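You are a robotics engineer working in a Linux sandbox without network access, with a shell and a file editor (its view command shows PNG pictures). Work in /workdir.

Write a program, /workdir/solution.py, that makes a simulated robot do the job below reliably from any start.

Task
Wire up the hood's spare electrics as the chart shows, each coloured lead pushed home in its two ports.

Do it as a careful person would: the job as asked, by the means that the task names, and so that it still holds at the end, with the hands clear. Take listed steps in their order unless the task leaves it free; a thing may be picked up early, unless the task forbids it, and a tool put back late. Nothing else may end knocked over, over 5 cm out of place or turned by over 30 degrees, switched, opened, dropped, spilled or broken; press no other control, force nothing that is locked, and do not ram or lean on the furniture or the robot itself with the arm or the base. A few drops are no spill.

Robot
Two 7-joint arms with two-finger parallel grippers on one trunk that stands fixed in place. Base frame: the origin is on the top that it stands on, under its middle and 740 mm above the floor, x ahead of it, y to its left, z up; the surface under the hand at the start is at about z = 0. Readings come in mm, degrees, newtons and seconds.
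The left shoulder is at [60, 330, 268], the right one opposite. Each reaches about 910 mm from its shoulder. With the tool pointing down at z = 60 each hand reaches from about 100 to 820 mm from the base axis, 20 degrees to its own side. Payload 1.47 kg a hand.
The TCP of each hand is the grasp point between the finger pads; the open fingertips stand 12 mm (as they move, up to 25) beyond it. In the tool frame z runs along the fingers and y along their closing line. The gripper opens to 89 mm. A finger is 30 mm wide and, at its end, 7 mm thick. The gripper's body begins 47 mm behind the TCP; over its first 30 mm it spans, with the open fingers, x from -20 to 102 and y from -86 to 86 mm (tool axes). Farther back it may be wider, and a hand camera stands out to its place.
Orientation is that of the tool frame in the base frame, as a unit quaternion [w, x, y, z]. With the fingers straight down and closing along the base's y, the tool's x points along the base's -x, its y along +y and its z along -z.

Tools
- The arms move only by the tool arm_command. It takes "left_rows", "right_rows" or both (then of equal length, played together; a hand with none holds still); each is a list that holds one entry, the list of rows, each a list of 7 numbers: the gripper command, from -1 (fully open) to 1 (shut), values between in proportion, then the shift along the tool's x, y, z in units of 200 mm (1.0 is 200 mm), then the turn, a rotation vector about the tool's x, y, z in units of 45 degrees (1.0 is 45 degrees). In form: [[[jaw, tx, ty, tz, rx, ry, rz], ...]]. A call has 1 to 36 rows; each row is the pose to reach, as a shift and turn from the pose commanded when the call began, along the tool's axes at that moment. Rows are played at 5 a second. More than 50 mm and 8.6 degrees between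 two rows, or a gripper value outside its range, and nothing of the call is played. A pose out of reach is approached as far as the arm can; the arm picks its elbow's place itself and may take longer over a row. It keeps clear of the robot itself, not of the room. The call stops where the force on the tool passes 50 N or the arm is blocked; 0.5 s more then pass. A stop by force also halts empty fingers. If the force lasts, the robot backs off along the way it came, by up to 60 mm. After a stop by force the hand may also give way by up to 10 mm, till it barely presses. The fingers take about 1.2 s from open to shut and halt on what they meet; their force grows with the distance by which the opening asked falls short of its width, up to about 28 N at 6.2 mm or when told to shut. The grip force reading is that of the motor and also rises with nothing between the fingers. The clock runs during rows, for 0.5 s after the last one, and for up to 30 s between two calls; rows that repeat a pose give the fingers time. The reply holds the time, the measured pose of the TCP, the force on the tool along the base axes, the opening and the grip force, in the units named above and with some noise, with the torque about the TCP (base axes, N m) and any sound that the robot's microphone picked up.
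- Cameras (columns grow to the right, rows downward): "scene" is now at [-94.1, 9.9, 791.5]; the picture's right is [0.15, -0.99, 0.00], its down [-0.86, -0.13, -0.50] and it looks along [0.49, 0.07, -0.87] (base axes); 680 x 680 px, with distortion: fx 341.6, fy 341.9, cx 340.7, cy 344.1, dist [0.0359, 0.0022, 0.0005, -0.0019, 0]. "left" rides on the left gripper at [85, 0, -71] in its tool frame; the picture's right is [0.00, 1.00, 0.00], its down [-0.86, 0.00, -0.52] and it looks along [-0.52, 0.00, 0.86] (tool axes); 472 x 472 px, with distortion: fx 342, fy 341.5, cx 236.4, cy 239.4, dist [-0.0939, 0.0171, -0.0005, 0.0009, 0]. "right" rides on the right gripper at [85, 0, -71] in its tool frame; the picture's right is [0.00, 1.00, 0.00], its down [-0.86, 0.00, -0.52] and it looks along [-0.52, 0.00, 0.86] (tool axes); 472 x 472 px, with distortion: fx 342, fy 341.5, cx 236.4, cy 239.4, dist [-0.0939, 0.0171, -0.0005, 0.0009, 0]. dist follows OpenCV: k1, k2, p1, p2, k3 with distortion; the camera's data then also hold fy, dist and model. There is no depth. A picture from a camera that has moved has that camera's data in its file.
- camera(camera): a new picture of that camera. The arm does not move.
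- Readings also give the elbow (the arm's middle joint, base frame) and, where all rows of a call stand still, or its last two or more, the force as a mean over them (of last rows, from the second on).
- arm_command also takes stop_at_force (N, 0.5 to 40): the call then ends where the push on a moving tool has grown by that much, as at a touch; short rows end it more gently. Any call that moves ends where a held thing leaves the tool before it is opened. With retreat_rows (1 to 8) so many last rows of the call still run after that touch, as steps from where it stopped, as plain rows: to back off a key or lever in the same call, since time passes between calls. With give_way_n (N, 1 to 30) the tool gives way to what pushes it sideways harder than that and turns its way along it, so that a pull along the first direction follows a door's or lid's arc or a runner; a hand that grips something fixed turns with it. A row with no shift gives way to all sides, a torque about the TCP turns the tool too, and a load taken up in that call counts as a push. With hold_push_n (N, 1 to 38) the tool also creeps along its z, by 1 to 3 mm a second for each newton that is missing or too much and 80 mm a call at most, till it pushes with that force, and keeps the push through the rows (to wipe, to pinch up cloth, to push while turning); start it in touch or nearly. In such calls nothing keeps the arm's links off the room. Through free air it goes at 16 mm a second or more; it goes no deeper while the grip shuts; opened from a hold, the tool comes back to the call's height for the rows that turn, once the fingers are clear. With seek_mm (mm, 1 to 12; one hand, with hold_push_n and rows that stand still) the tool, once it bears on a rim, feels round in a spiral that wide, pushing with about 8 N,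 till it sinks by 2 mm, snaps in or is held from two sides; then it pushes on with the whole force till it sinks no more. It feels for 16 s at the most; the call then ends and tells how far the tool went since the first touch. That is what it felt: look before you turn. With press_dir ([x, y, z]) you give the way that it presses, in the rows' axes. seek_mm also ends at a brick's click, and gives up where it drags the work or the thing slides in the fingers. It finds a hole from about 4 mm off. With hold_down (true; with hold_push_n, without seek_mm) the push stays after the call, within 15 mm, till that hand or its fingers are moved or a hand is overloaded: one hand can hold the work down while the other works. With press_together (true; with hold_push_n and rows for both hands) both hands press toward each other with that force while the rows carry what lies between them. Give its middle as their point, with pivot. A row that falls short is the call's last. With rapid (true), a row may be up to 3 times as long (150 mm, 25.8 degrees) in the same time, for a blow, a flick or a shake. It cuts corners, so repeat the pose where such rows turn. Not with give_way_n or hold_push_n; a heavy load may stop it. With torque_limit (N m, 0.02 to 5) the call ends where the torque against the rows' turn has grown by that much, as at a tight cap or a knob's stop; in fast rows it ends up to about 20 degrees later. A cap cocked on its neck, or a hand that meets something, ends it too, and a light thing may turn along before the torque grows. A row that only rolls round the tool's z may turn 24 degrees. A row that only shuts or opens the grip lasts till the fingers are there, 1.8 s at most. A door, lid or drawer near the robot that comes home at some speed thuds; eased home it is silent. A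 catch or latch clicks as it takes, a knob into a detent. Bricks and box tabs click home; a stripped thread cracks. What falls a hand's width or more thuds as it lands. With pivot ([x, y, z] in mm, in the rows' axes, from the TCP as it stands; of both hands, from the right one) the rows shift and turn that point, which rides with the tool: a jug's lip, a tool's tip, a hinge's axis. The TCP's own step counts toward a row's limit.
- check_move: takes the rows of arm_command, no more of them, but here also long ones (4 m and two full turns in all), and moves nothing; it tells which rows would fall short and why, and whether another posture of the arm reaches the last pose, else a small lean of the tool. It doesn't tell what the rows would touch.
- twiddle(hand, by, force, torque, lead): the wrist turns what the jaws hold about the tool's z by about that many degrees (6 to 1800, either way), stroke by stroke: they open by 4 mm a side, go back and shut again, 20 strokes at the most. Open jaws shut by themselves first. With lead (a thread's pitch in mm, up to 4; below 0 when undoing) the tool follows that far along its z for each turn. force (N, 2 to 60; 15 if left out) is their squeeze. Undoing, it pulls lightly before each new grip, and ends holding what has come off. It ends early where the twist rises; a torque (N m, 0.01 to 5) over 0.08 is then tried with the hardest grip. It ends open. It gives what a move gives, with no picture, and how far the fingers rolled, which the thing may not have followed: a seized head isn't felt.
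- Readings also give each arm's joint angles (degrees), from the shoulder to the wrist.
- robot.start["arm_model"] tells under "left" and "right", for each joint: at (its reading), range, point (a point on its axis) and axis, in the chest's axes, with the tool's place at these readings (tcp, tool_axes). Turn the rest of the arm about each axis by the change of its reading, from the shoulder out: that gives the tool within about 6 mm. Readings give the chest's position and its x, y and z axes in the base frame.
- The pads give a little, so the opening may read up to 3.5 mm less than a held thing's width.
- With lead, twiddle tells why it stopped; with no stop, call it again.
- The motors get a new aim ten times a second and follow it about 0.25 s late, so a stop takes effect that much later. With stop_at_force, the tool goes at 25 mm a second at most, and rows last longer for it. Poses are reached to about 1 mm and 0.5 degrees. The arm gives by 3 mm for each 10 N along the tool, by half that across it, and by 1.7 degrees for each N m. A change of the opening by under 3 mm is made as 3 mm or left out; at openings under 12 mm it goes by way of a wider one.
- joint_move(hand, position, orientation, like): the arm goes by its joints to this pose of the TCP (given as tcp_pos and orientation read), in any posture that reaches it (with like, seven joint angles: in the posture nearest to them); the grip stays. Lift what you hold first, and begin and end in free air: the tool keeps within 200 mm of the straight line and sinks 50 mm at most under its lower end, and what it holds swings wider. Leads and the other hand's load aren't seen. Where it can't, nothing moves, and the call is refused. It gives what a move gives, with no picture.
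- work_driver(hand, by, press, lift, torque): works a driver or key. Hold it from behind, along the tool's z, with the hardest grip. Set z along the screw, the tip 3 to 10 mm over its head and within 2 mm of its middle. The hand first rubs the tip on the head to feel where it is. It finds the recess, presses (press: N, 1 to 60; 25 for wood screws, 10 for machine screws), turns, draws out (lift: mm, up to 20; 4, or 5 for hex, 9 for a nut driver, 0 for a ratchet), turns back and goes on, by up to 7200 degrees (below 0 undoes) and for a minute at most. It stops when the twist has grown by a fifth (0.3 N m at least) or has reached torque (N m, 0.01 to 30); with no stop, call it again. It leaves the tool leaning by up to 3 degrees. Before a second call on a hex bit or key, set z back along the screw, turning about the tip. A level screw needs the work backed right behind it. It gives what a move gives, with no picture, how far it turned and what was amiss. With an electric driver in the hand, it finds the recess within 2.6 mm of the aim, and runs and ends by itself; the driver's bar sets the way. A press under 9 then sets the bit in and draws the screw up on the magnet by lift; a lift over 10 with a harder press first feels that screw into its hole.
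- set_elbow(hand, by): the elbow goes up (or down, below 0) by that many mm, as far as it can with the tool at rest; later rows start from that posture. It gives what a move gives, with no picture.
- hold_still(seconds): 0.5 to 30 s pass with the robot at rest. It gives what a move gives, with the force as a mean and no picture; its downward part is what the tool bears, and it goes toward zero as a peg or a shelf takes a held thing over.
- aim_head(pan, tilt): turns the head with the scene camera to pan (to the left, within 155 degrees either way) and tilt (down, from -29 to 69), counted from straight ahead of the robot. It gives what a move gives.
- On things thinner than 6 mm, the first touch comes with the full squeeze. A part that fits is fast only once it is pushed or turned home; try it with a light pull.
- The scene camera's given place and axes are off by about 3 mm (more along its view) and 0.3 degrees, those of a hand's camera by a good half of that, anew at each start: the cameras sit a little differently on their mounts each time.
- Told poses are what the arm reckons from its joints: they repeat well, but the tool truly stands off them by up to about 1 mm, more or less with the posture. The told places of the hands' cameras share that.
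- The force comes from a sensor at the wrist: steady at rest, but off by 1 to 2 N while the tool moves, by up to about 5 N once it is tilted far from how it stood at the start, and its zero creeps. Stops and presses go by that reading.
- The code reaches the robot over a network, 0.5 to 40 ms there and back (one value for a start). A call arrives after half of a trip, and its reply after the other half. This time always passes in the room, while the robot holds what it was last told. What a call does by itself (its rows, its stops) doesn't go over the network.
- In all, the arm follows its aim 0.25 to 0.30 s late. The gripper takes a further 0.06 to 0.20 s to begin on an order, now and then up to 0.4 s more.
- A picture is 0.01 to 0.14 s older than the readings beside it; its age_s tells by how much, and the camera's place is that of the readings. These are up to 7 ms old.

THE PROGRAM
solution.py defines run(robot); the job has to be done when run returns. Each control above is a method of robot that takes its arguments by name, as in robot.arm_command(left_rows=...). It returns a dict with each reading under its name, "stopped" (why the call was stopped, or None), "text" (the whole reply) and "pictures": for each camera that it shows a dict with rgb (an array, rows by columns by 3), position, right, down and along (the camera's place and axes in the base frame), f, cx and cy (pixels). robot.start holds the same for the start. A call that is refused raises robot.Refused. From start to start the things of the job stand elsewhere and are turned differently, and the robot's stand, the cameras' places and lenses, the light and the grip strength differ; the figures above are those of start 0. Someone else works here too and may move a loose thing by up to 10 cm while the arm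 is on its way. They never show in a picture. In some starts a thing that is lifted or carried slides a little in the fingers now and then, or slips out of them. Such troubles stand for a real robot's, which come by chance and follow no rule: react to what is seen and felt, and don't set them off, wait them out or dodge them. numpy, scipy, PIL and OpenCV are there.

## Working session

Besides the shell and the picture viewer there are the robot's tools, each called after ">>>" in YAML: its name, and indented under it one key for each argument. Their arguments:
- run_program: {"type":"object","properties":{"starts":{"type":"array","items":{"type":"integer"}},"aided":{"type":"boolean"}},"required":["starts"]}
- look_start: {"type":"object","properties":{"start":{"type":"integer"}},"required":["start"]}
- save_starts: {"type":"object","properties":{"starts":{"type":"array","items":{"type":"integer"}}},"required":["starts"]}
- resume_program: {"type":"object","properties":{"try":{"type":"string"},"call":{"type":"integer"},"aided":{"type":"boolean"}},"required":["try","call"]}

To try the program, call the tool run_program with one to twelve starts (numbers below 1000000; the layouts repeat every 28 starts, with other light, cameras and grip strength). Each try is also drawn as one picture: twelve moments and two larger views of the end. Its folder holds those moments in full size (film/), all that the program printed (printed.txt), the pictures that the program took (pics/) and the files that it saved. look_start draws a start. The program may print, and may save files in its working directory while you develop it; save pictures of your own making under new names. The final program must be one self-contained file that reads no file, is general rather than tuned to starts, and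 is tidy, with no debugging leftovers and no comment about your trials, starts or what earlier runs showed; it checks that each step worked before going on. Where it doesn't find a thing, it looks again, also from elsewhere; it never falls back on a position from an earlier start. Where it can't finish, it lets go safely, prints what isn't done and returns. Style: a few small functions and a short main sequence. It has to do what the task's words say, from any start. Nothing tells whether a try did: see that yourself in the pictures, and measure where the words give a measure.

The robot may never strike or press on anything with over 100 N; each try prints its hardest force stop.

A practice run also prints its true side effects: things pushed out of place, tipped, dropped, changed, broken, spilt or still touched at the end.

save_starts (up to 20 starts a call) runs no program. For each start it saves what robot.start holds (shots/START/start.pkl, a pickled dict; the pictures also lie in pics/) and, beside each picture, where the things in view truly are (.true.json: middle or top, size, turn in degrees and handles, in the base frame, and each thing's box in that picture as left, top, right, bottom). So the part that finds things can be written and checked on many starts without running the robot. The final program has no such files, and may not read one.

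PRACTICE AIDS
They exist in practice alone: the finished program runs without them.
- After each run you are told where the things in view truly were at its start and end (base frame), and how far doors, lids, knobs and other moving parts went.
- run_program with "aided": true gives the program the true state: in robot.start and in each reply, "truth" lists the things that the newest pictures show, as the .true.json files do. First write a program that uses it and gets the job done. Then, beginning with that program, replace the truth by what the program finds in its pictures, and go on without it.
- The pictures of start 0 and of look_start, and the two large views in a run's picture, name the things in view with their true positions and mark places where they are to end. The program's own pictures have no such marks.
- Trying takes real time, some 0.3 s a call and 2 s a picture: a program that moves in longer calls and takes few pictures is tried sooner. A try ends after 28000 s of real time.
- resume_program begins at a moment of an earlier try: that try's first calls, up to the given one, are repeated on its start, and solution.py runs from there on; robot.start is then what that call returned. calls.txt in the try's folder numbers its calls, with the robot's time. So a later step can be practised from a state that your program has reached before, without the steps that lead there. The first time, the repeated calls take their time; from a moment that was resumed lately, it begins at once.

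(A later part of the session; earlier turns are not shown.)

View /workdir/v/ver0.png

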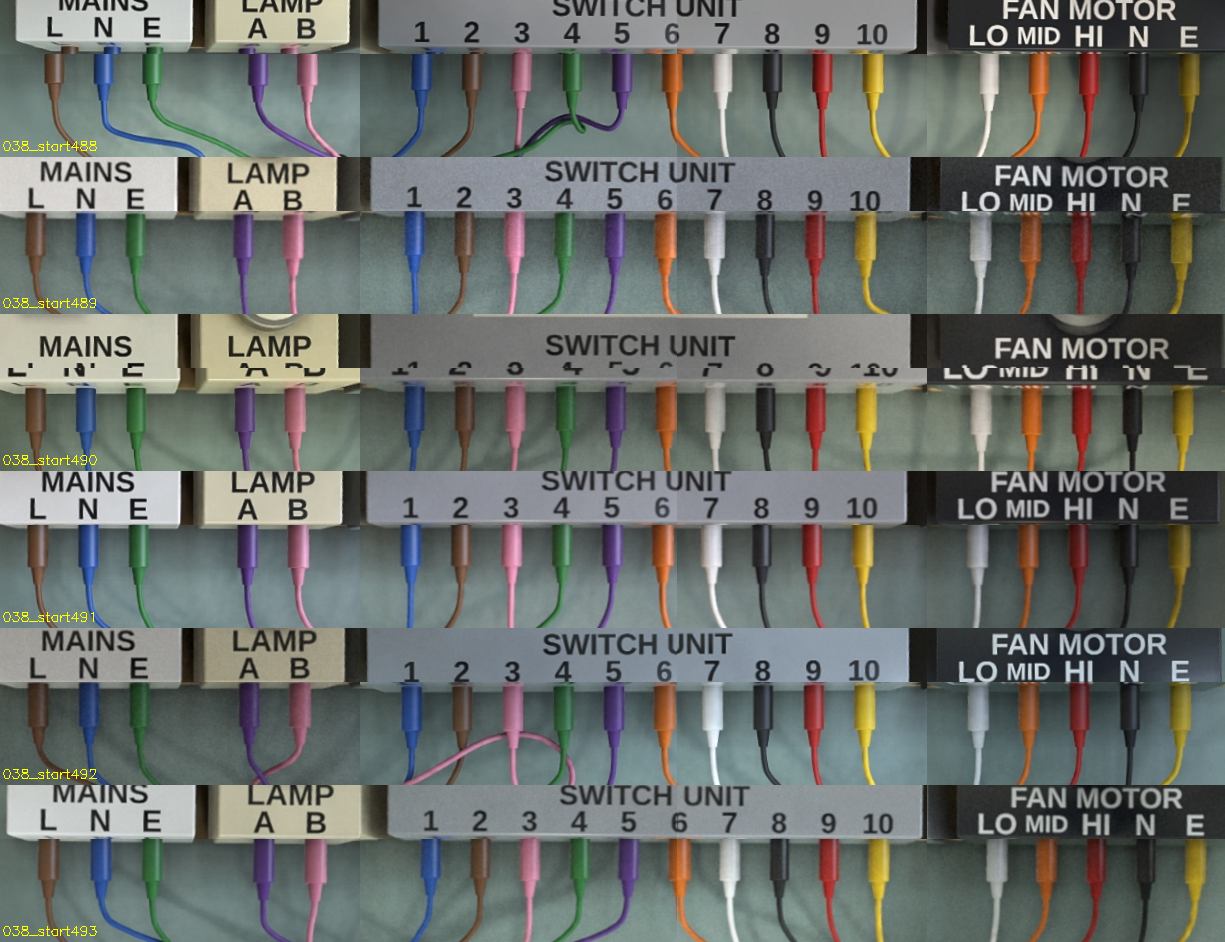

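View /workdir/v/ver1.png

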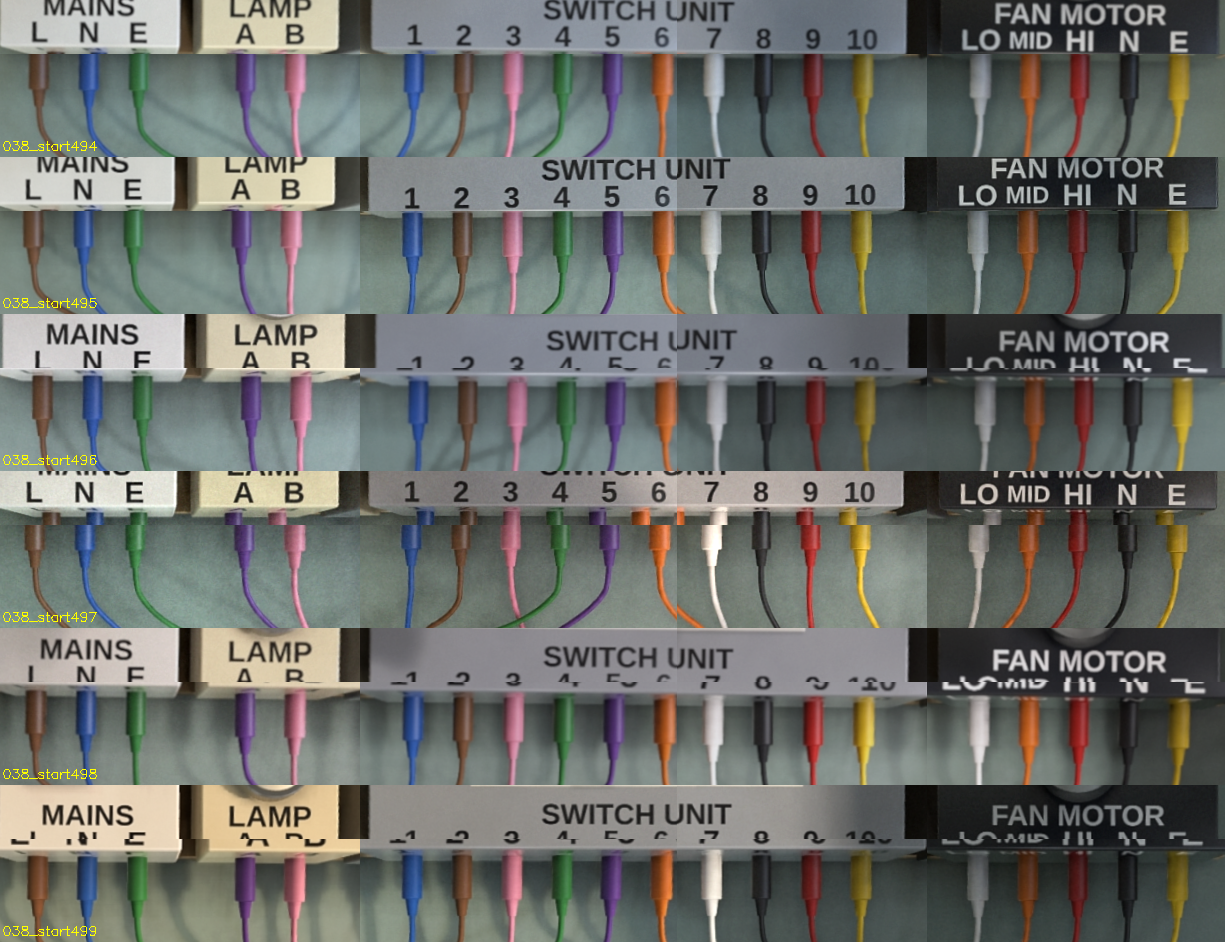

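View /workdir/runs/038_start498/film.png

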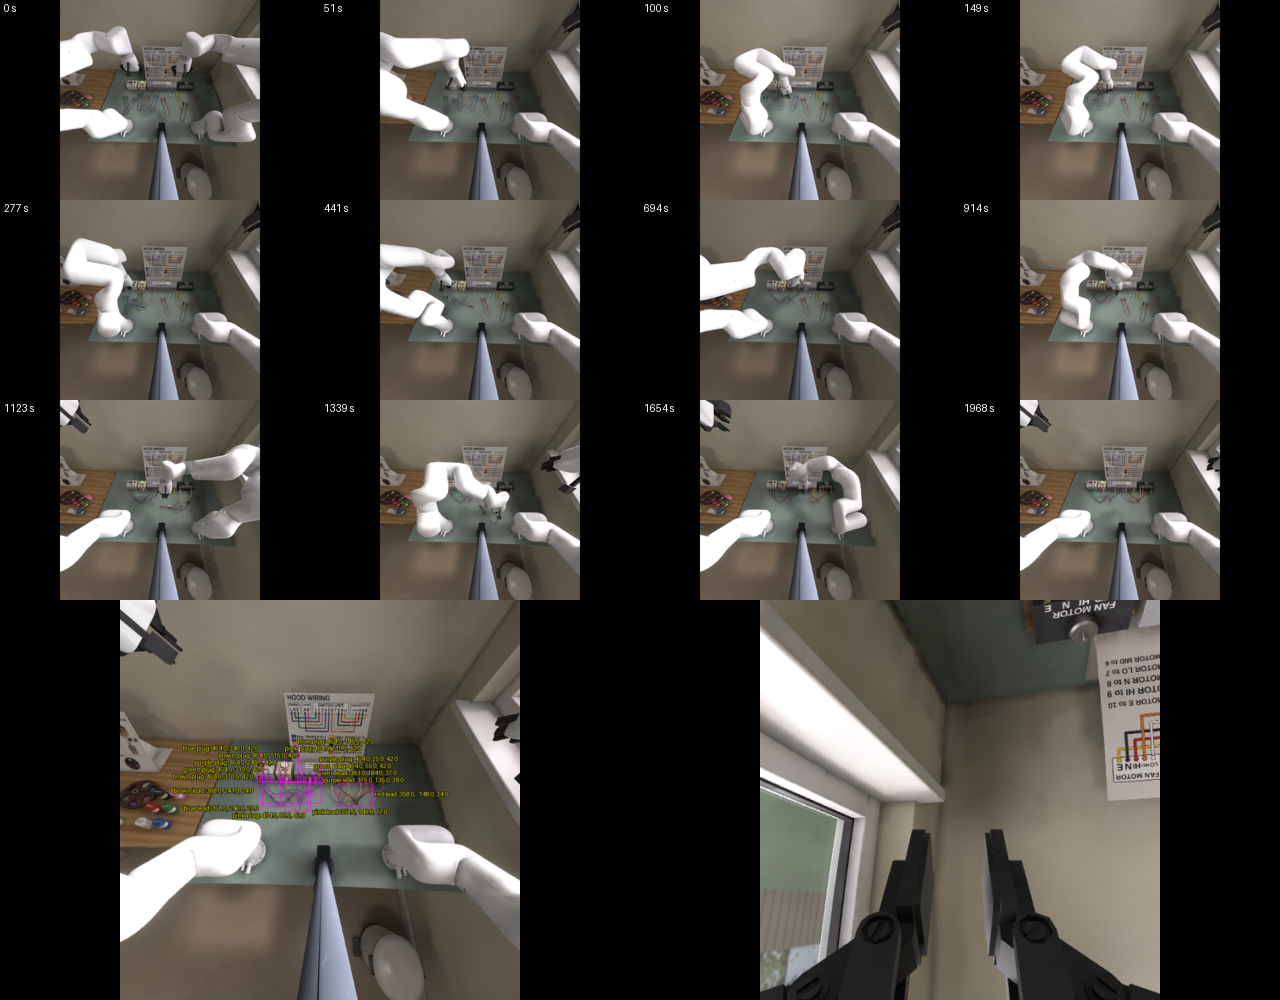

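>>> run_program:
  starts: [500,501,502,503,504,505,506,507]

```text
start 500: the program ran to its end; ended at 1611 s after 881 calls; force stops 0; side effects: none; picture: runs/039_start500/film.png
truly, at the start (base frame, mm): green lead middle [306.0, 375.0, 2.0]; green plug middle [418.0, 386.0, 6.0], turned 87.0 degrees; green plug middle [417.0, 351.0, 6.0], turned 87.0 degrees; purple lead middle [279.0, 355.0, 5.0]; purple plug middle [383.0, 298.0, 6.0], turned 59.0 degrees; purple plug middle [356.0, 280.0, 6.0], turned 61.0 degrees; brown lead middle [247.0, 221.0, 2.0]; brown plug middle [359.0, 239.0, 6.0], turned 90.0 degrees; brown plug middle [359.0, 203.0, 6.0], turned 90.0 degrees; pink lead middle [308.0, 118.0, 2.0]; pink plug middle [414.0, 158.0, 6.0], turned 102.0 degrees; pink plug middle [421.0, 122.0, 6.0], turned 102.0 degrees; blue lead middle [245.0, 16.0, 4.0]; blue plug middle [344.0, 70.0, 6.0], turned 107.0 degrees; blue plug middle [357.0, 35.0, 6.0], turned 107.0 degrees; red lead middle [236.0, -10.0, 6.0]
truly, at the end (base frame, mm): green lead middle [384.0, 182.0, 27.0]; green plug middle [454.0, 55.0, 42.0], turned 90.0 degrees; green plug middle [454.0, 310.0, 42.0], turned 90.0 degrees; purple lead middle [376.0, 135.0, 25.0]; purple plug middle [454.0, 25.0, 42.0], turned 90.0 degrees; purple plug middle [454.0, 245.0, 42.0], turned 90.0 degrees; brown lead middle [368.0, 242.0, 22.0]; brown plug middle [454.0, 370.0, 42.0], turned 90.0 degrees; brown plug middle [454.0, 115.0, 42.0], turned 90.0 degrees; pink lead middle [350.0, 147.0, 18.0]; pink plug middle [454.0, 215.0, 42.0], turned 90.0 degrees; pink plug middle [454.0, 85.0, 42.0], turned 90.0 degrees; blue lead middle [357.0, 242.0, 21.0]; blue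 plug middle [454.0, 340.0, 42.0], turned 90.0 degrees; blue plug middle [454.0, 145.0, 42.0], turned 90.0 degrees; red lead middle [351.0, -181.0, 24.0]
All leads are wired and checked.

start 501: the program ran to its end; ended at 1811 s after 973 calls; force stops 0; side effects: none; picture: runs/039_start501/film.png
truly, at the start (base frame, mm): green lead middle [261.0, 412.0, 2.0]; green plug middle [374.0, 418.0, 6.0], turned 84.0 degrees; green plug middle [370.0, 383.0, 6.0], turned 84.0 degrees; purple lead middle [224.0, 251.0, 2.0]; purple plug middle [315.0, 318.0, 6.0], turned 117.0 degrees; purple plug middle [332.0, 286.0, 6.0], turned 117.0 degrees; brown lead middle [256.0, 155.0, 2.0]; brown plug middle [342.0, 228.0, 6.0], turned 121.0 degrees; brown plug middle [361.0, 198.0, 6.0], turned 121.0 degrees; pink lead middle [205.0, 100.0, 4.0]; pink plug middle [310.0, 140.0, 6.0], turned 103.0 degrees; pink plug middle [317.0, 104.0, 6.0], turned 102.0 degrees; blue lead middle [200.0, 36.0, 2.0]; blue plug middle [310.0, 62.0, 6.0], turned 94.0 degrees; blue plug middle [312.0, 26.0, 6.0], turned 94.0 degrees; red lead middle [202.0, -41.0, 2.0]
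truly, at the end (base frame, mm): green lead middle [331.0, 182.0, 30.0]; green plug middle [404.0, 55.0, 42.0], turned 89.0 degrees; green plug middle [404.0, 310.0, 42.0], turned 90.0 degrees; purple lead middle [378.0, 124.0, 46.0]; purple plug middle [404.0, 245.0, 42.0], turned -90.0 degrees; purple plug middle [404.0, 25.0, 42.0], turned 89.0 degrees; brown lead middle [330.0, 241.0, 15.0]; brown plug middle [404.0, 370.0, 42.0], turned 90.0 degrees; brown plug middle [404.0, 115.0, 42.0], turned 89.0 degrees; pink lead middle [299.0, 146.0, 21.0]; pink plug middle [404.0, 215.0, 42.0], turned 90.0 degrees; pink plug middle [404.0, 85.0, 42.0], turned 90.0 degrees; blue lead middle [336.0, 245.0, 34.0]; blue plug middle [404.0, 340.0, 42.0], turned -89.0 degrees; blue plug middle [404.0, 145.0, 42.0], turned 89.0 degrees; red lead middle [316.0, -153.0, 32.0]
All leads are wired and checked.

start 502: the program ran to its end; ended at 1381 s after 791 calls; force stops 0; side effects: none; picture: runs/039_start502/film.png
truly, at the start (base frame, mm): green lead middle [224.0, 423.0, 2.0]; green plug middle [335.0, 402.0, 6.0], turned 71.0 degrees; green plug middle [323.0, 369.0, 6.0], turned 71.0 degrees; purple lead middle [210.0, 256.0, 2.0]; purple plug middle [310.0, 308.0, 6.0], turned 108.0 degrees; purple plug middle [322.0, 274.0, 6.0], turned 108.0 degrees; brown lead middle [288.0, 234.0, 2.0]; brown plug middle [400.0, 242.0, 6.0], turned 56.0 degrees; brown plug middle [380.0, 212.0, 6.0], turned 56.0 degrees; pink lead middle [245.0, 164.0, 2.0]; pink plug middle [358.0, 165.0, 6.0], turned 81.0 degrees; pink plug middle [353.0, 129.0, 6.0], turned 81.0 degrees; blue lead middle [281.0, 67.0, 2.0]; blue plug middle [393.0, 71.0,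 6.0], turned 83.0 degrees; blue plug middle [389.0, 35.0, 6.0], turned 83.0 degrees; red lead middle [296.0, -50.0, 2.0]
truly, at the end (base frame, mm): green lead middle [380.0, 183.0, 34.0]; green plug middle [454.0, 55.0, 42.0], turned 89.0 degrees; green plug middle [454.0, 310.0, 42.0], turned 90.0 degrees; purple lead middle [374.0, 137.0, 33.0]; purple plug middle [454.0, 25.0, 42.0], turned 89.0 degrees; purple plug middle [454.0, 245.0, 42.0], turned 90.0 degrees; brown lead middle [370.0, 238.0, 22.0]; brown plug middle [454.0, 370.0, 42.0], turned 90.0 degrees; brown plug middle [454.0, 115.0, 42.0], turned 89.0 degrees; pink lead middle [356.0, 137.0, 27.0]; pink plug middle [454.0, 85.0, 42.0], turned -90.0 degrees; pink plug middle [454.0, 215.0, 42.0], turned 90.0 degrees; blue lead middle [372.0, 243.0, 24.0]; blue plug middle [454.0, 146.0, 42.0], turned 89.0 degrees; blue plug middle [454.0, 340.0, 42.0], turned 90.0 degrees; red lead middle [363.0, -174.0, 23.0]
All leads are wired and checked.

start 503: the program ran to its end; ended at 1530 s after 870 calls; force stops 0; side effects: none; picture: runs/039_start503/film.png
truly, at the start (base frame, mm): green lead middle [297.0, 272.0, 4.0]; green plug middle [409.0, 297.0, 6.0], turned 96.0 degrees; green plug middle [407.0, 259.0, 6.0], turned 91.0 degrees; purple lead middle [223.0, 237.0, 4.0]; purple plug middle [330.0, 202.0, 6.0], turned 64.0 degrees; purple plug middle [315.0, 169.0, 6.0], turned 64.0 degrees; brown lead middle [310.0, 160.0, 2.0]; brown plug middle [423.0, 173.0, 6.0], turned 88.0 degrees; brown plug middle [421.0, 137.0, 6.0], turned 88.0 degrees; pink lead middle [305.0, 65.0, 2.0]; pink plug middle [416.0, 45.0, 6.0], turned 71.0 degrees; pink plug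 middle [404.0, 11.0, 6.0], turned 71.0 degrees; blue lead middle [237.0, -22.0, 2.0]; blue plug middle [349.0, -30.0, 6.0], turned 77.0 degrees; blue plug middle [341.0, -65.0, 6.0], turned 77.0 degrees; red lead middle [283.0, -153.0, 2.0]
truly, at the end (base frame, mm): green lead middle [383.0, 82.0, 32.0]; green plug middle [454.0, -45.0, 42.0], turned 90.0 degrees; green plug middle [454.0, 210.0, 42.0], turned 90.0 degrees; purple lead middle [363.0, 37.0, 26.0]; purple plug middle [454.0, -75.0, 42.0], turned -90.0 degrees; purple plug middle [454.0, 145.0, 42.0], turned -90.0 degrees; brown lead middle [413.0, 149.0, 37.0]; brown plug middle [454.0, 15.0, 42.0], turned -90.0 degrees; brown plug middle [454.0, 270.0, 42.0], turned -90.0 degrees; pink lead middle [350.0, 48.0, 18.0]; pink plug middle [454.0, 115.0, 42.0], turned 90.0 degrees; pink plug middle [454.0, -15.0, 42.0], turned 90.0 degrees; blue lead middle [372.0, 142.0, 27.0]; blue plug middle [454.0, 45.0, 42.0], turned 90.0 degrees; blue plug middle [454.0, 240.0, 42.0], turned 90.0 degrees; red lead middle [364.0, -275.0, 23.0]
All leads are wired and checked.

start 504: the program ran to its end; ended at 1629 s after 925 calls; force stops 0; side effects: none; picture: runs/039_start504/film.png
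truly, at the start (base frame, mm): green lead middle [284.0, 443.0, 2.0]; green plug middle [397.0, 438.0, 6.0], turned 79.0 degrees; green plug middle [390.0, 403.0, 6.0], turned 79.0 degrees; purple lead middle [225.0, 328.0, 2.0]; purple plug middle [336.0, 303.0, 6.0], turned 68.0 degrees; purple plug middle [322.0, 269.0, 6.0], turned 68.0 degrees; brown lead middle [282.0, 250.0, 2.0]; brown plug middle [395.0, 238.0, 6.0], turned 75.0 degrees; brown plug middle [386.0, 203.0, 6.0], turned 75.0 degrees; pink lead middle [228.0, 183.0, 2.0]; pink plug middle [329.0, 134.0, 6.0], turned 55.0 degrees; pink plug middle [308.0, 104.0, 6.0], turned 55.0 degrees; blue lead middle [309.0, 61.0, 2.0]; blue plug middle [420.0, 83.0, 6.0], turned 92.0 degrees; blue plug middle [421.0, 47.0, 6.0], turned 92.0 degrees; red lead middle [307.0, 7.0, 2.0]
truly, at the end (base frame, mm): green lead middle [379.0, 182.0, 34.0]; green plug middle [454.0, 55.0, 42.0], turned 90.0 degrees; green plug middle [454.0, 310.0, 42.0], turned 90.0 degrees; purple lead middle [362.0, 132.0, 30.0]; purple plug middle [454.0, 25.0, 42.0], turned -89.0 degrees; purple plug middle [454.0, 245.0, 42.0], turned 90.0 degrees; brown lead middle [370.0, 241.0, 21.0]; brown plug middle [454.0, 370.0, 42.0], turned 90.0 degrees; brown plug middle [454.0, 115.0, 42.0], turned 90.0 degrees; pink lead middle [353.0, 144.0, 27.0]; pink plug middle [454.0, 85.0, 42.0], turned -89.0 degrees; pink plug middle [454.0, 215.0, 42.0], turned 90.0 degrees; blue lead middle [372.0, 242.0, 23.0]; blue plug middle [454.0, 145.0, 42.0], turned 90.0 degrees; blue plug middle [454.0, 340.0, 42.0], turned 90.0 degrees; red lead middle [366.0, -180.0, 25.0]
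All leads are wired and checked.

start 505: the program ran to its end; ended at 1513 s after 853 calls; force stops 0; side effects: none; picture: runs/039_start505/film.png
truly, at the start (base frame, mm): green lead middle [244.0, 391.0, 2.0]; green plug middle [358.0, 392.0, 6.0], turned 81.0 degrees; green plug middle [352.0, 356.0, 6.0], turned 81.0 degrees; purple lead middle [242.0, 240.0, 2.0]; purple plug middle [354.0, 253.0, 6.0], turned 87.0 degrees; purple plug middle [353.0, 217.0, 6.0], turned 87.0 degrees; brown lead middle [194.0, 108.0, 3.0]; brown plug middle [290.0, 170.0, 6.0], turned 109.0 degrees; brown plug middle [303.0, 136.0, 6.0], turned 114.0 degrees; pink lead middle [217.0, 73.0, 3.0]; pink plug middle [331.0, 91.0, 6.0], turned 87.0 degrees; pink plug middle [326.0, 53.0, 6.0], turned 94.0 degrees; blue lead middle [236.0, 8.0, 2.0]; blue plug middle [348.0, 13.0, 6.0], turned 84.0 degrees; blue plug middle [344.0, -23.0, 6.0], turned 84.0 degrees; red lead middle [205.0, -85.0, 2.0]
truly, at the end (base frame, mm): green lead middle [329.0, 133.0, 34.0]; green plug middle [404.0, 5.0, 42.0], turned 90.0 degrees; green plug middle [404.0, 260.0, 42.0], turned 90.0 degrees; purple lead middle [311.0, 82.0, 26.0]; purple plug middle [404.0, -25.0, 42.0], turned -90.0 degrees; purple plug middle [404.0, 195.0, 42.0], turned 90.0 degrees; brown lead middle [320.0, 194.0, 26.0]; brown plug middle [404.0, 65.0, 42.0], turned 90.0 degrees; brown plug middle [404.0, 320.0, 42.0], turned 90.0 degrees; pink lead middle [300.0, 99.0, 18.0]; pink plug middle [404.0, 165.0, 42.0], turned 90.0 degrees; pink plug middle [404.0, 35.0, 42.0], turned 90.0 degrees; blue lead middle [319.0, 191.0, 26.0]; blue plug middle [404.0, 95.0, 42.0], turned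 90.0 degrees; blue plug middle [404.0, 290.0, 42.0], turned 90.0 degrees; red lead middle [312.0, -215.0, 40.0]
All leads are wired and checked.

start 506: the program ran to its end; ended at 1757 s after 984 calls; force stops 0; side effects: none; picture: runs/039_start506/film.png
truly, at the start (base frame, mm): green lead middle [248.0, 208.0, 2.0]; green plug middle [324.0, 292.0, 6.0], turned 128.0 degrees; green plug middle [346.0, 264.0, 6.0], turned 128.0 degrees; purple lead middle [313.0, 242.0, 6.0]; purple plug middle [425.0, 244.0, 6.0], turned 82.0 degrees; purple plug middle [420.0, 209.0, 6.0], turned 82.0 degrees; brown lead middle [209.0, 0.0, 2.0]; brown plug middle [318.0, 31.0, 6.0], turned 97.0 degrees; brown plug middle [322.0, -5.0, 6.0], turned 97.0 degrees; pink lead middle [309.0, 73.0, 2.0]; pink plug middle [417.0, 103.0, 6.0], turned 96.0 degrees; pink plug middle [421.0, 67.0, 6.0], turned 96.0 degrees; blue lead middle [294.0, -52.0, 4.0]; blue plug middle [405.0, -37.0, 6.0], turned 91.0 degrees; blue plug middle [407.0, -70.0, 6.0], turned 83.0 degrees; red lead middle [304.0, -89.0, 2.0]
truly, at the end (base frame, mm): green lead middle [379.0, 83.0, 40.0]; green plug middle [454.0, -45.0, 42.0], turned 90.0 degrees; green plug middle [454.0, 210.0, 42.0], turned 90.0 degrees; purple lead middle [359.0, 37.0, 24.0]; purple plug middle [454.0, 145.0, 42.0], turned 90.0 degrees; purple plug middle [454.0, -75.0, 42.0], turned 90.0 degrees; brown lead middle [367.0, 147.0, 29.0]; brown plug middle [454.0, 270.0, 42.0], turned 93.0 degrees; brown plug middle [454.0, 15.0, 42.0], turned 90.0 degrees; pink lead middle [350.0, 51.0, 18.0]; pink plug middle [454.0, 115.0, 42.0], turned 90.0 degrees; pink plug middle [454.0, -15.0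, 42.0], turned 90.0 degrees; blue lead middle [369.0, 149.0, 33.0]; blue plug middle [454.0, 45.0, 42.0], turned 89.0 degrees; blue plug middle [454.0, 240.0, 42.0], turned 89.0 degrees; red lead middle [363.0, -275.0, 27.0]
All leads are wired and checked.

start 507: the program ran to its end; ended at 2192 s after 1442 calls; force stops 0; side effects: none; picture: runs/039_start507/film.png
truly, at the start (base frame, mm): green lead middle [233.0, 264.0, 2.0]; green plug middle [342.0, 293.0, 6.0], turned 96.0 degrees; green plug middle [346.0, 258.0, 6.0], turned 96.0 degrees; purple lead middle [208.0, 206.0, 2.0]; purple plug middle [321.0, 213.0, 6.0], turned 85.0 degrees; purple plug middle [318.0, 177.0, 6.0], turned 85.0 degrees; brown lead middle [289.0, 139.0, 2.0]; brown plug middle [402.0, 152.0, 6.0], turned 88.0 degrees; brown plug middle [400.0, 116.0, 6.0], turned 88.0 degrees; pink lead middle [308.0, 52.0, 2.0]; pink plug middle [418.0, 78.0, 6.0], turned 94.0 degrees; pink plug middle [420.0, 42.0, 6.0], turned 94.0 degrees; blue lead middle [244.0, -41.0, 2.0]; blue plug middle [356.0, -25.0, 6.0], turned 89.0 degrees; blue plug middle [355.0, -61.0, 6.0], turned 89.0 degrees; red lead middle [287.0, -105.0, 2.0]
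truly, at the end (base frame, mm): green lead middle [380.0, 82.0, 36.0]; green plug middle [454.0, -45.0, 42.0], turned 90.0 degrees; green plug middle [454.0, 210.0, 42.0], turned 90.0 degrees; purple lead middle [376.0, 36.0, 27.0]; purple plug middle [454.0, -75.0, 42.0], turned 90.0 degrees; purple plug middle [454.0, 145.0, 42.0], turned 90.0 degrees; brown lead middle [368.0, 143.0, 20.0]; brown plug middle [454.0, 270.0, 42.0], turned 90.0 degrees; brown plug middle [454.0, 15.0, 42.0], turned 90.0 degrees; pink lead middle [350.0, 51.0, 18.0]; pink plug middle [454.0, 115.0, 42.0], turned 90.0 degrees; pink plug middle [454.0, -15.0, 42.0], turned 90.0 degrees; blue lead middle [374.0, 143.0, 24.0]; blue plug middle [454.0, 45.0, 42.0], turned 90.0 degrees; blue plug middle [454.0, 240.0, 42.0], turned 90.0 degrees; red lead middle [362.0, -275.0, 23.0]
All leads are wired and checked.
```

```bash
cd /workdir && python ver.py 039_ && cp v/ver0.png v/ver039_0.png && cp v/ver1.png v/ver039_1.png
```

```text
(no output)
```

>>> run_program:
  starts: [508,509,510,511,512,513,514,515]

```text
start 508: the program ran to its end; ended at 1812 s after 975 calls; force stops 0; side effects: none; picture: runs/040_start508/film.png
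truly, at the start (base frame, mm): green lead middle [311.0, 282.0, 2.0]; green plug middle [424.0, 281.0, 6.0], turned 80.0 degrees; green plug middle [418.0, 246.0, 6.0], turned 80.0 degrees; purple lead middle [242.0, 163.0, 2.0]; purple plug middle [356.0, 161.0, 6.0], turned 80.0 degrees; purple plug middle [349.0, 126.0, 6.0], turned 80.0 degrees; brown lead middle [295.0, 9.0, 4.0]; brown plug middle [389.0, 73.0, 6.0], turned 115.0 degrees; brown plug middle [403.0, 40.0, 6.0], turned 114.0 degrees; pink lead middle [281.0, -20.0, 3.0]; pink plug middle [393.0, -5.0, 6.0], turned 87.0 degrees; pink plug middle [392.0, -42.0, 6.0], turned 91.0 degrees; blue lead middle [238.0, -105.0, 2.0]; blue plug middle [350.0, -90.0, 6.0], turned 88.0 degrees; blue plug middle [349.0, -126.0, 6.0], turned 88.0 degrees; red lead middle [251.0, -187.0, 2.0]
truly, at the end (base frame, mm): green lead middle [377.0, 30.0, 32.0]; green plug middle [454.0, -95.0, 42.0], turned 90.0 degrees; green plug middle [454.0, 160.0, 42.0], turned 90.0 degrees; purple lead middle [362.0, -12.0, 21.0]; purple plug middle [454.0, -125.0, 42.0], turned 90.0 degrees; purple plug middle [454.0, 95.0, 42.0], turned -90.0 degrees; brown lead middle [370.0, 84.0, 23.0]; brown plug middle [454.0, 220.0, 42.0], turned 90.0 degrees; brown plug middle [454.0, -35.0, 42.0], turned 90.0 degrees; pink lead middle [364.0, -15.0, 23.0]; pink plug middle [454.0, 65.0, 42.0], turned -90.0 degrees; pink plug middle [454.0, -65.0, 42.0], turned -90.0 degrees; blue lead middle [372.0, 93.0, 29.0]; blue plug middle [454.0, -5.0, 42.0], turned 90.0 degrees; blue plug middle [454.0, 190.0, 42.0], turned 90.0 degrees; red lead middle [366.0, -331.0, 33.0]
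All leads are wired and checked.

start 509: the program ran to its end; ended at 1551 s after 886 calls; force stops 0; side effects: none; picture: runs/040_start509/film.png
truly, at the start (base frame, mm): green lead middle [283.0, 382.0, 2.0]; green plug middle [396.0, 369.0, 6.0], turned 75.0 degrees; green plug middle [386.0, 334.0, 6.0], turned 75.0 degrees; purple lead middle [260.0, 237.0, 2.0]; purple plug middle [371.0, 260.0, 6.0], turned 93.0 degrees; purple plug middle [372.0, 224.0, 6.0], turned 93.0 degrees; brown lead middle [284.0, 176.0, 2.0]; brown plug middle [397.0, 182.0, 6.0], turned 84.0 degrees; brown plug middle [393.0, 146.0, 6.0], turned 84.0 degrees; pink lead middle [208.0, 61.0, 4.0]; pink plug middle [317.0, 87.0, 6.0], turned 98.0 degrees; pink plug middle [321.0, 53.0, 6.0], turned 94.0 degrees; blue lead middle [288.0, 62.0, 2.0]; blue plug middle [399.0, 42.0, 6.0], turned 71.0 degrees; blue plug middle [387.0, 8.0, 6.0], turned 71.0 degrees; red lead middle [264.0, -115.0, 2.0]
truly, at the end (base frame, mm): green lead middle [381.0, 133.0, 33.0]; green plug middle [454.0, 5.0, 42.0], turned 90.0 degrees; green plug middle [454.0, 260.0, 42.0], turned 90.0 degrees; purple lead middle [358.0, 83.0, 31.0]; purple plug middle [454.0, 195.0, 42.0], turned 90.0 degrees; purple plug middle [454.0, -25.0, 42.0], turned 90.0 degrees; brown lead middle [369.0, 192.0, 22.0]; brown plug middle [454.0, 320.0, 42.0], turned 90.0 degrees; brown plug middle [454.0, 65.0, 42.0], turned 90.0 degrees; pink lead middle [369.0, 113.0, 26.0]; pink plug middle [454.0, 35.0, 42.0], turned -90.0 degrees; pink plug middle [454.0, 165.0, 42.0], turned -90.0 degrees; blue lead middle [369.0, 184.0, 25.0]; blue plug middle [454.0, 95.0, 42.0], turned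 90.0 degrees; blue plug middle [454.0, 290.0, 42.0], turned 90.0 degrees; red lead middle [361.0, -206.0, 31.0]
All leads are wired and checked.

start 510: the program ran to its end; ended at 1713 s after 915 calls; force stops 0; side effects: none; picture: runs/040_start510/film.png
truly, at the start (base frame, mm): green lead middle [217.0, 410.0, 3.0]; green plug middle [330.0, 417.0, 6.0], turned 85.0 degrees; green plug middle [326.0, 382.0, 6.0], turned 83.0 degrees; purple lead middle [308.0, 374.0, 2.0]; purple plug middle [414.0, 414.0, 6.0], turned 101.0 degrees; purple plug middle [421.0, 379.0, 6.0], turned 101.0 degrees; brown lead middle [233.0, 270.0, 2.0]; brown plug middle [344.0, 295.0, 6.0], turned 94.0 degrees; brown plug middle [346.0, 259.0, 6.0], turned 94.0 degrees; pink lead middle [256.0, 209.0, 2.0]; pink plug middle [368.0, 215.0, 6.0], turned 84.0 degrees; pink plug middle [365.0, 179.0, 6.0], turned 84.0 degrees; blue lead middle [254.0, 130.0, 2.0]; blue plug middle [366.0, 116.0, 6.0], turned 74.0 degrees; blue plug middle [356.0, 81.0, 6.0], turned 74.0 degrees; red lead middle [311.0, 1.0, 2.0]
truly, at the end (base frame, mm): green lead middle [375.0, 228.0, 25.0]; green plug middle [454.0, 360.0, 42.0], turned 90.0 degrees; green plug middle [454.0, 105.0, 42.0], turned 88.0 degrees; purple lead middle [376.0, 187.0, 26.0]; purple plug middle [454.0, 75.0, 42.0], turned 90.0 degrees; purple plug middle [454.0, 295.0, 42.0], turned 90.0 degrees; brown lead middle [398.0, 293.0, 30.0]; brown plug middle [454.0, 165.0, 42.0], turned -91.0 degrees; brown plug middle [454.0, 420.0, 42.0], turned 90.0 degrees; pink lead middle [350.0, 198.0, 18.0]; pink plug middle [454.0, 265.0, 42.0], turned 90.0 degrees; pink plug middle [454.0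, 135.0, 42.0], turned 90.0 degrees; blue lead middle [378.0, 287.0, 27.0]; blue plug middle [454.0, 195.0, 42.0], turned 90.0 degrees; blue plug middle [454.0, 390.0, 42.0], turned 90.0 degrees; red lead middle [361.0, -118.0, 22.0]
All leads are wired and checked.

start 511: the program ran to its end; ended at 4760 s after 2936 calls; force stops 0; side effects: none; picture: runs/040_start511/film.png
truly, at the start (base frame, mm): green lead middle [177.0, 211.0, 2.0]; green plug middle [275.0, 269.0, 6.0], turned 112.0 degrees; green plug middle [288.0, 235.0, 6.0], turned 112.0 degrees; purple lead middle [294.0, 207.0, 6.0]; purple plug middle [406.0, 215.0, 6.0], turned 83.0 degrees; purple plug middle [402.0, 179.0, 6.0], turned 83.0 degrees; brown lead middle [222.0, 141.0, 4.0]; brown plug middle [336.0, 129.0, 6.0], turned 75.0 degrees; brown plug middle [324.0, 95.0, 6.0], turned 74.0 degrees; pink lead middle [290.0, 109.0, 2.0]; pink plug middle [403.0, 110.0, 6.0], turned 82.0 degrees; pink plug middle [398.0, 74.0, 6.0], turned 81.0 degrees; blue lead middle [292.0, 4.0, 2.0]; blue plug middle [400.0, 34.0, 6.0], turned 97.0 degrees; blue plug middle [404.0, -1.0, 6.0], turned 97.0 degrees; red lead middle [285.0, -70.0, 2.0]
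truly, at the end (base frame, mm): green lead middle [374.0, 82.0, 36.0]; green plug middle [454.0, -45.0, 42.0], turned 89.0 degrees; green plug middle [454.0, 210.0, 42.0], turned 90.0 degrees; purple lead middle [372.0, 36.0, 31.0]; purple plug middle [454.0, -75.0, 42.0], turned 89.0 degrees; purple plug middle [454.0, 145.0, 42.0], turned 90.0 degrees; brown lead middle [371.0, 140.0, 23.0]; brown plug middle [454.0, 15.0, 42.0], turned -90.0 degrees; brown plug middle [454.0, 270.0, 42.0], turned -90.0 degrees; pink lead middle [350.0, 50.0, 18.0]; pink plug middle [454.0, 115.0, 42.0], turned 90.0 degrees; pink plug middle [454.0, -15.0, 42.0], turned 90.0 degrees; blue lead middle [358.0, 142.0, 18.0]; blue plug middle [454.0, 240.0, 42.0], turned 90.0 degrees; blue plug middle [454.0, 45.0, 42.0], turned 90.0 degrees; red lead middle [363.0, -276.0, 26.0]
Not wired: orange

start 512: the program ran to its end; ended at 2088 s after 1156 calls; force stops 0; side effects: none; picture: runs/040_start512/film.png
truly, at the start (base frame, mm): green lead middle [-46.0, 159.0, 2.0]; green plug middle [41.0, 231.0, 6.0], turned 120.0 degrees; green plug middle [59.0, 200.0, 6.0], turned 120.0 degrees; purple lead middle [30.0, 98.0, 2.0]; purple plug middle [125.0, 159.0, 6.0], turned 114.0 degrees; purple plug middle [139.0, 126.0, 6.0], turned 114.0 degrees; brown lead middle [116.0, -37.0, 2.0]; brown plug middle [173.0, 61.0, 6.0], turned 141.0 degrees; brown plug middle [200.0, 38.0, 6.0], turned 138.0 degrees; pink lead middle [121.0, -101.0, 3.0]; pink plug middle [197.0, -24.0, 6.0], turned 127.0 degrees; pink plug middle [224.0, -46.0, 6.0], turned 123.0 degrees; blue lead middle [234.0, -91.0, 2.0]; blue plug middle [271.0, 17.0, 6.0], turned 146.0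 degrees; blue plug middle [301.0, -4.0, 6.0], turned 146.0 degrees; red lead middle [304.0, -163.0, 3.0]
truly, at the end (base frame, mm): green lead middle [203.0, 36.0, 27.0]; green plug middle [352.0, 7.0, 42.0], turned -46.0 degrees; green plug middle [172.0, 187.0, 42.0], turned 135.0 degrees; purple lead middle [245.0, 29.0, 27.0]; purple plug middle [374.0, -15.0, 42.0], turned 134.0 degrees; purple plug middle [218.0, 141.0, 42.0], turned 135.0 degrees; brown lead middle [163.0, 82.0, 27.0]; brown plug middle [310.0, 49.0, 42.0], turned 134.0 degrees; brown plug middle [130.0, 229.0, 42.0], turned 135.0 degrees; pink lead middle [219.0, 18.0, 24.0]; pink plug middle [331.0, 28.0, 42.0], turned 134.0 degrees; pink plug middle [240.0, 119.0, 42.0], turned 135.0 degrees; blue lead middle [191.0, 75.0, 26.0]; blue plug middle [289.0, 70.0, 42.0], turned 135.0 degrees; blue plug middle [151.0, 208.0, 42.0], turned 136.0 degrees; red lead middle [457.0, -223.0, 32.0]
All leads are wired and checked.

start 513: the program ran to its end; ended at 1391 s after 790 calls; force stops 0; side effects: none; picture: runs/040_start513/film.png
truly, at the start (base frame, mm): green lead middle [294.0, 278.0, 2.0]; green plug middle [403.0, 307.0, 6.0], turned 95.0 degrees; green plug middle [407.0, 271.0, 6.0], turned 95.0 degrees; purple lead middle [213.0, 214.0, 2.0]; purple plug middle [326.0, 204.0, 6.0], turned 76.0 degrees; purple plug middle [317.0, 169.0, 6.0], turned 76.0 degrees; brown lead middle [231.0, 109.0, 2.0]; brown plug middle [342.0, 127.0, 6.0], turned 90.0 degrees; brown plug middle [343.0, 91.0, 6.0], turned 90.0 degrees; pink lead middle [213.0, 30.0, 2.0]; pink plug middle [324.0, 44.0, 6.0], turned 88.0 degrees; pink plug middle [323.0,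 8.0, 6.0], turned 88.0 degrees; blue lead middle [286.0, -40.0, 2.0]; blue plug middle [397.0, -18.0, 6.0], turned 92.0 degrees; blue plug middle [398.0, -54.0, 6.0], turned 92.0 degrees; red lead middle [290.0, -152.0, 2.0]
truly, at the end (base frame, mm): green lead middle [367.0, 83.0, 26.0]; green plug middle [454.0, 210.0, 42.0], turned 90.0 degrees; green plug middle [454.0, -45.0, 42.0], turned 90.0 degrees; purple lead middle [378.0, 35.0, 27.0]; purple plug middle [454.0, -75.0, 42.0], turned 90.0 degrees; purple plug middle [454.0, 145.0, 42.0], turned 90.0 degrees; brown lead middle [369.0, 143.0, 21.0]; brown plug middle [454.0, 270.0, 42.0], turned 90.0 degrees; brown plug middle [454.0, 15.0, 42.0], turned 90.0 degrees; pink lead middle [349.0, 49.0, 20.0]; pink plug middle [454.0, 115.0, 42.0], turned 90.0 degrees; pink plug middle [454.0, -15.0, 42.0], turned 90.0 degrees; blue lead middle [372.0, 142.0, 24.0]; blue plug middle [454.0, 45.0, 42.0], turned 90.0 degrees; blue plug middle [454.0, 240.0, 42.0], turned 90.0 degrees; red lead middle [367.0, -249.0, 27.0]
All leads are wired and checked.

start 514: the program ran to its end; ended at 1535 s after 903 calls; force stops 0; side effects: none; picture: runs/040_start514/film.png
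truly, at the start (base frame, mm): green lead middle [257.0, 325.0, 2.0]; green plug middle [368.0, 303.0, 6.0], turned 70.0 degrees; green plug middle [355.0, 269.0, 6.0], turned 70.0 degrees; purple lead middle [277.0, 238.0, 2.0]; purple plug middle [385.0, 206.0, 6.0], turned 64.0 degrees; purple plug middle [370.0, 173.0, 6.0], turned 64.0 degrees; brown lead middle [310.0, 110.0, 2.0]; brown plug middle [422.0, 127.0, 6.0], turned 90.0 degrees; brown plug middle [421.0, 92.0, 6.0], turned 90.0 degrees; pink lead middle [267.0, 50.0, 2.0]; pink plug middle [380.0, 52.0, 6.0], turned 82.0 degrees; pink plug middle [375.0, 16.0, 6.0], turned 82.0 degrees; blue lead middle [282.0, -28.0, 2.0]; blue plug middle [395.0, -33.0, 6.0], turned 78.0 degrees; blue plug middle [387.0, -68.0, 6.0], turned 78.0 degrees; red lead middle [243.0, -123.0, 2.0]
truly, at the end (base frame, mm): green lead middle [381.0, 83.0, 33.0]; green plug middle [454.0, -45.0, 42.0], turned 90.0 degrees; green plug middle [454.0, 210.0, 42.0], turned 90.0 degrees; purple lead middle [361.0, 32.0, 25.0]; purple plug middle [454.0, 145.0, 42.0], turned 89.0 degrees; purple plug middle [454.0, -75.0, 42.0], turned 90.0 degrees; brown lead middle [369.0, 142.0, 21.0]; brown plug middle [454.0, 270.0, 42.0], turned 90.0 degrees; brown plug middle [454.0, 15.0, 42.0], turned 90.0 degrees; pink lead middle [351.0, 49.0, 17.0]; pink plug middle [454.0, 115.0, 42.0], turned 90.0 degrees; pink plug middle [454.0, -15.0, 42.0], turned 90.0 degrees; blue lead middle [373.0, 142.0, 24.0]; blue plug middle [454.0, 45.0, 42.0], turned 90.0 degrees; blue plug middle [454.0, 240.0, 42.0], turned 90.0 degrees; red lead middle [363.0, -275.0, 26.0]
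All leads are wired and checked.

start 515: the program ran to its end; ended at 1752 s after 945 calls; force stops 0; side effects: none; picture: runs/040_start515/film.png
truly, at the start (base frame, mm): green lead middle [263.0, 349.0, 2.0]; green plug middle [360.0, 407.0, 6.0], turned 112.0 degrees; green plug middle [374.0, 374.0, 6.0], turned 112.0 degrees; purple lead middle [209.0, 212.0, 4.0]; purple plug middle [284.0, 299.0, 6.0], turned 134.0 degrees; purple plug middle [304.0, 270.0, 6.0], turned 127.0 degrees; brown lead middle [265.0, 227.0, 3.0]; brown plug middle [379.0, 244.0, 6.0], turned 88.0 degrees; brown plug middle [374.0, 207.0, 6.0], turned 94.0 degrees; pink lead middle [212.0, 107.0, 2.0]; pink plug middle [319.0, 142.0, 6.0], turned 99.0 degrees; pink plug middle [325.0, 107.0, 6.0], turned 99.0 degrees; blue lead middle [346.0, 94.0, 9.0]; blue plug middle [419.0, 155.0, 6.0], turned 77.0 degrees; blue plug middle [411.0, 120.0, 6.0], turned 77.0 degrees; red lead middle [293.0, 62.0, 2.0]
truly, at the end (base frame, mm): green lead middle [379.0, 182.0, 30.0]; green plug middle [454.0, 55.0, 42.0], turned 90.0 degrees; green plug middle [454.0, 310.0, 42.0], turned 90.0 degrees; purple lead middle [360.0, 134.0, 24.0]; purple plug middle [454.0, 245.0, 42.0], turned 90.0 degrees; purple plug middle [454.0, 25.0, 42.0], turned 89.0 degrees; brown lead middle [376.0, 241.0, 16.0]; brown plug middle [454.0, 115.0, 42.0], turned -90.0 degrees; brown plug middle [454.0, 370.0, 42.0], turned 90.0 degrees; pink lead middle [361.0, 151.0, 24.0]; pink plug middle [454.0, 85.0, 42.0], turned 90.0 degrees; pink plug middle [454.0, 215.0, 42.0], turned 90.0 degrees; blue lead middle [379.0, 215.0, 31.0]; blue plug middle [454.0, 340.0, 42.0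], turned 90.0 degrees; blue plug middle [454.0, 145.0, 42.0], turned -90.0 degrees; red lead middle [351.0, -178.0, 27.0]
All leads are wired and checked.
```

```bash
cd /workdir && timeout 200 python ver.py 040_ && ls runs/040_start511/pics | tail -8 && cat sheet.py && cmp core.py solution.py && tail -5 runs/040_start511/calls.txt | cut -c1-300
```

```text
959_right.json
959_right.png
965_right.json
965_right.png
971_right.json
971_right.png
975_right.json
975_right.png
import sys, cv2, numpy as np, glob
from view import save
d=sys.argv[1]; ims=[]
for n in sys.argv[2].split(','):
    f=glob.glob(f'runs/{d}/pics/{int(n):03d}_*.png')[0]; im=cv2.imread(f)[...,::-1].copy()[:290]
    cv2.putText(im,f.split('/')[-1],(3,14),0,.5,(255,255,0)); ims.append(im)
k=3
ims+=[ims[0]*0]*(-len(ims)%k)
save('a',np.vstack([np.hstack(ims[i:i+k]) for i in range(0,len(ims),k)]))
2931 4755.6 s arm_command
2932 4756.3 s arm_command
2933 4757.1 s arm_command
2934 4757.9 s arm_command
2935 4759.9 s joint_move
```

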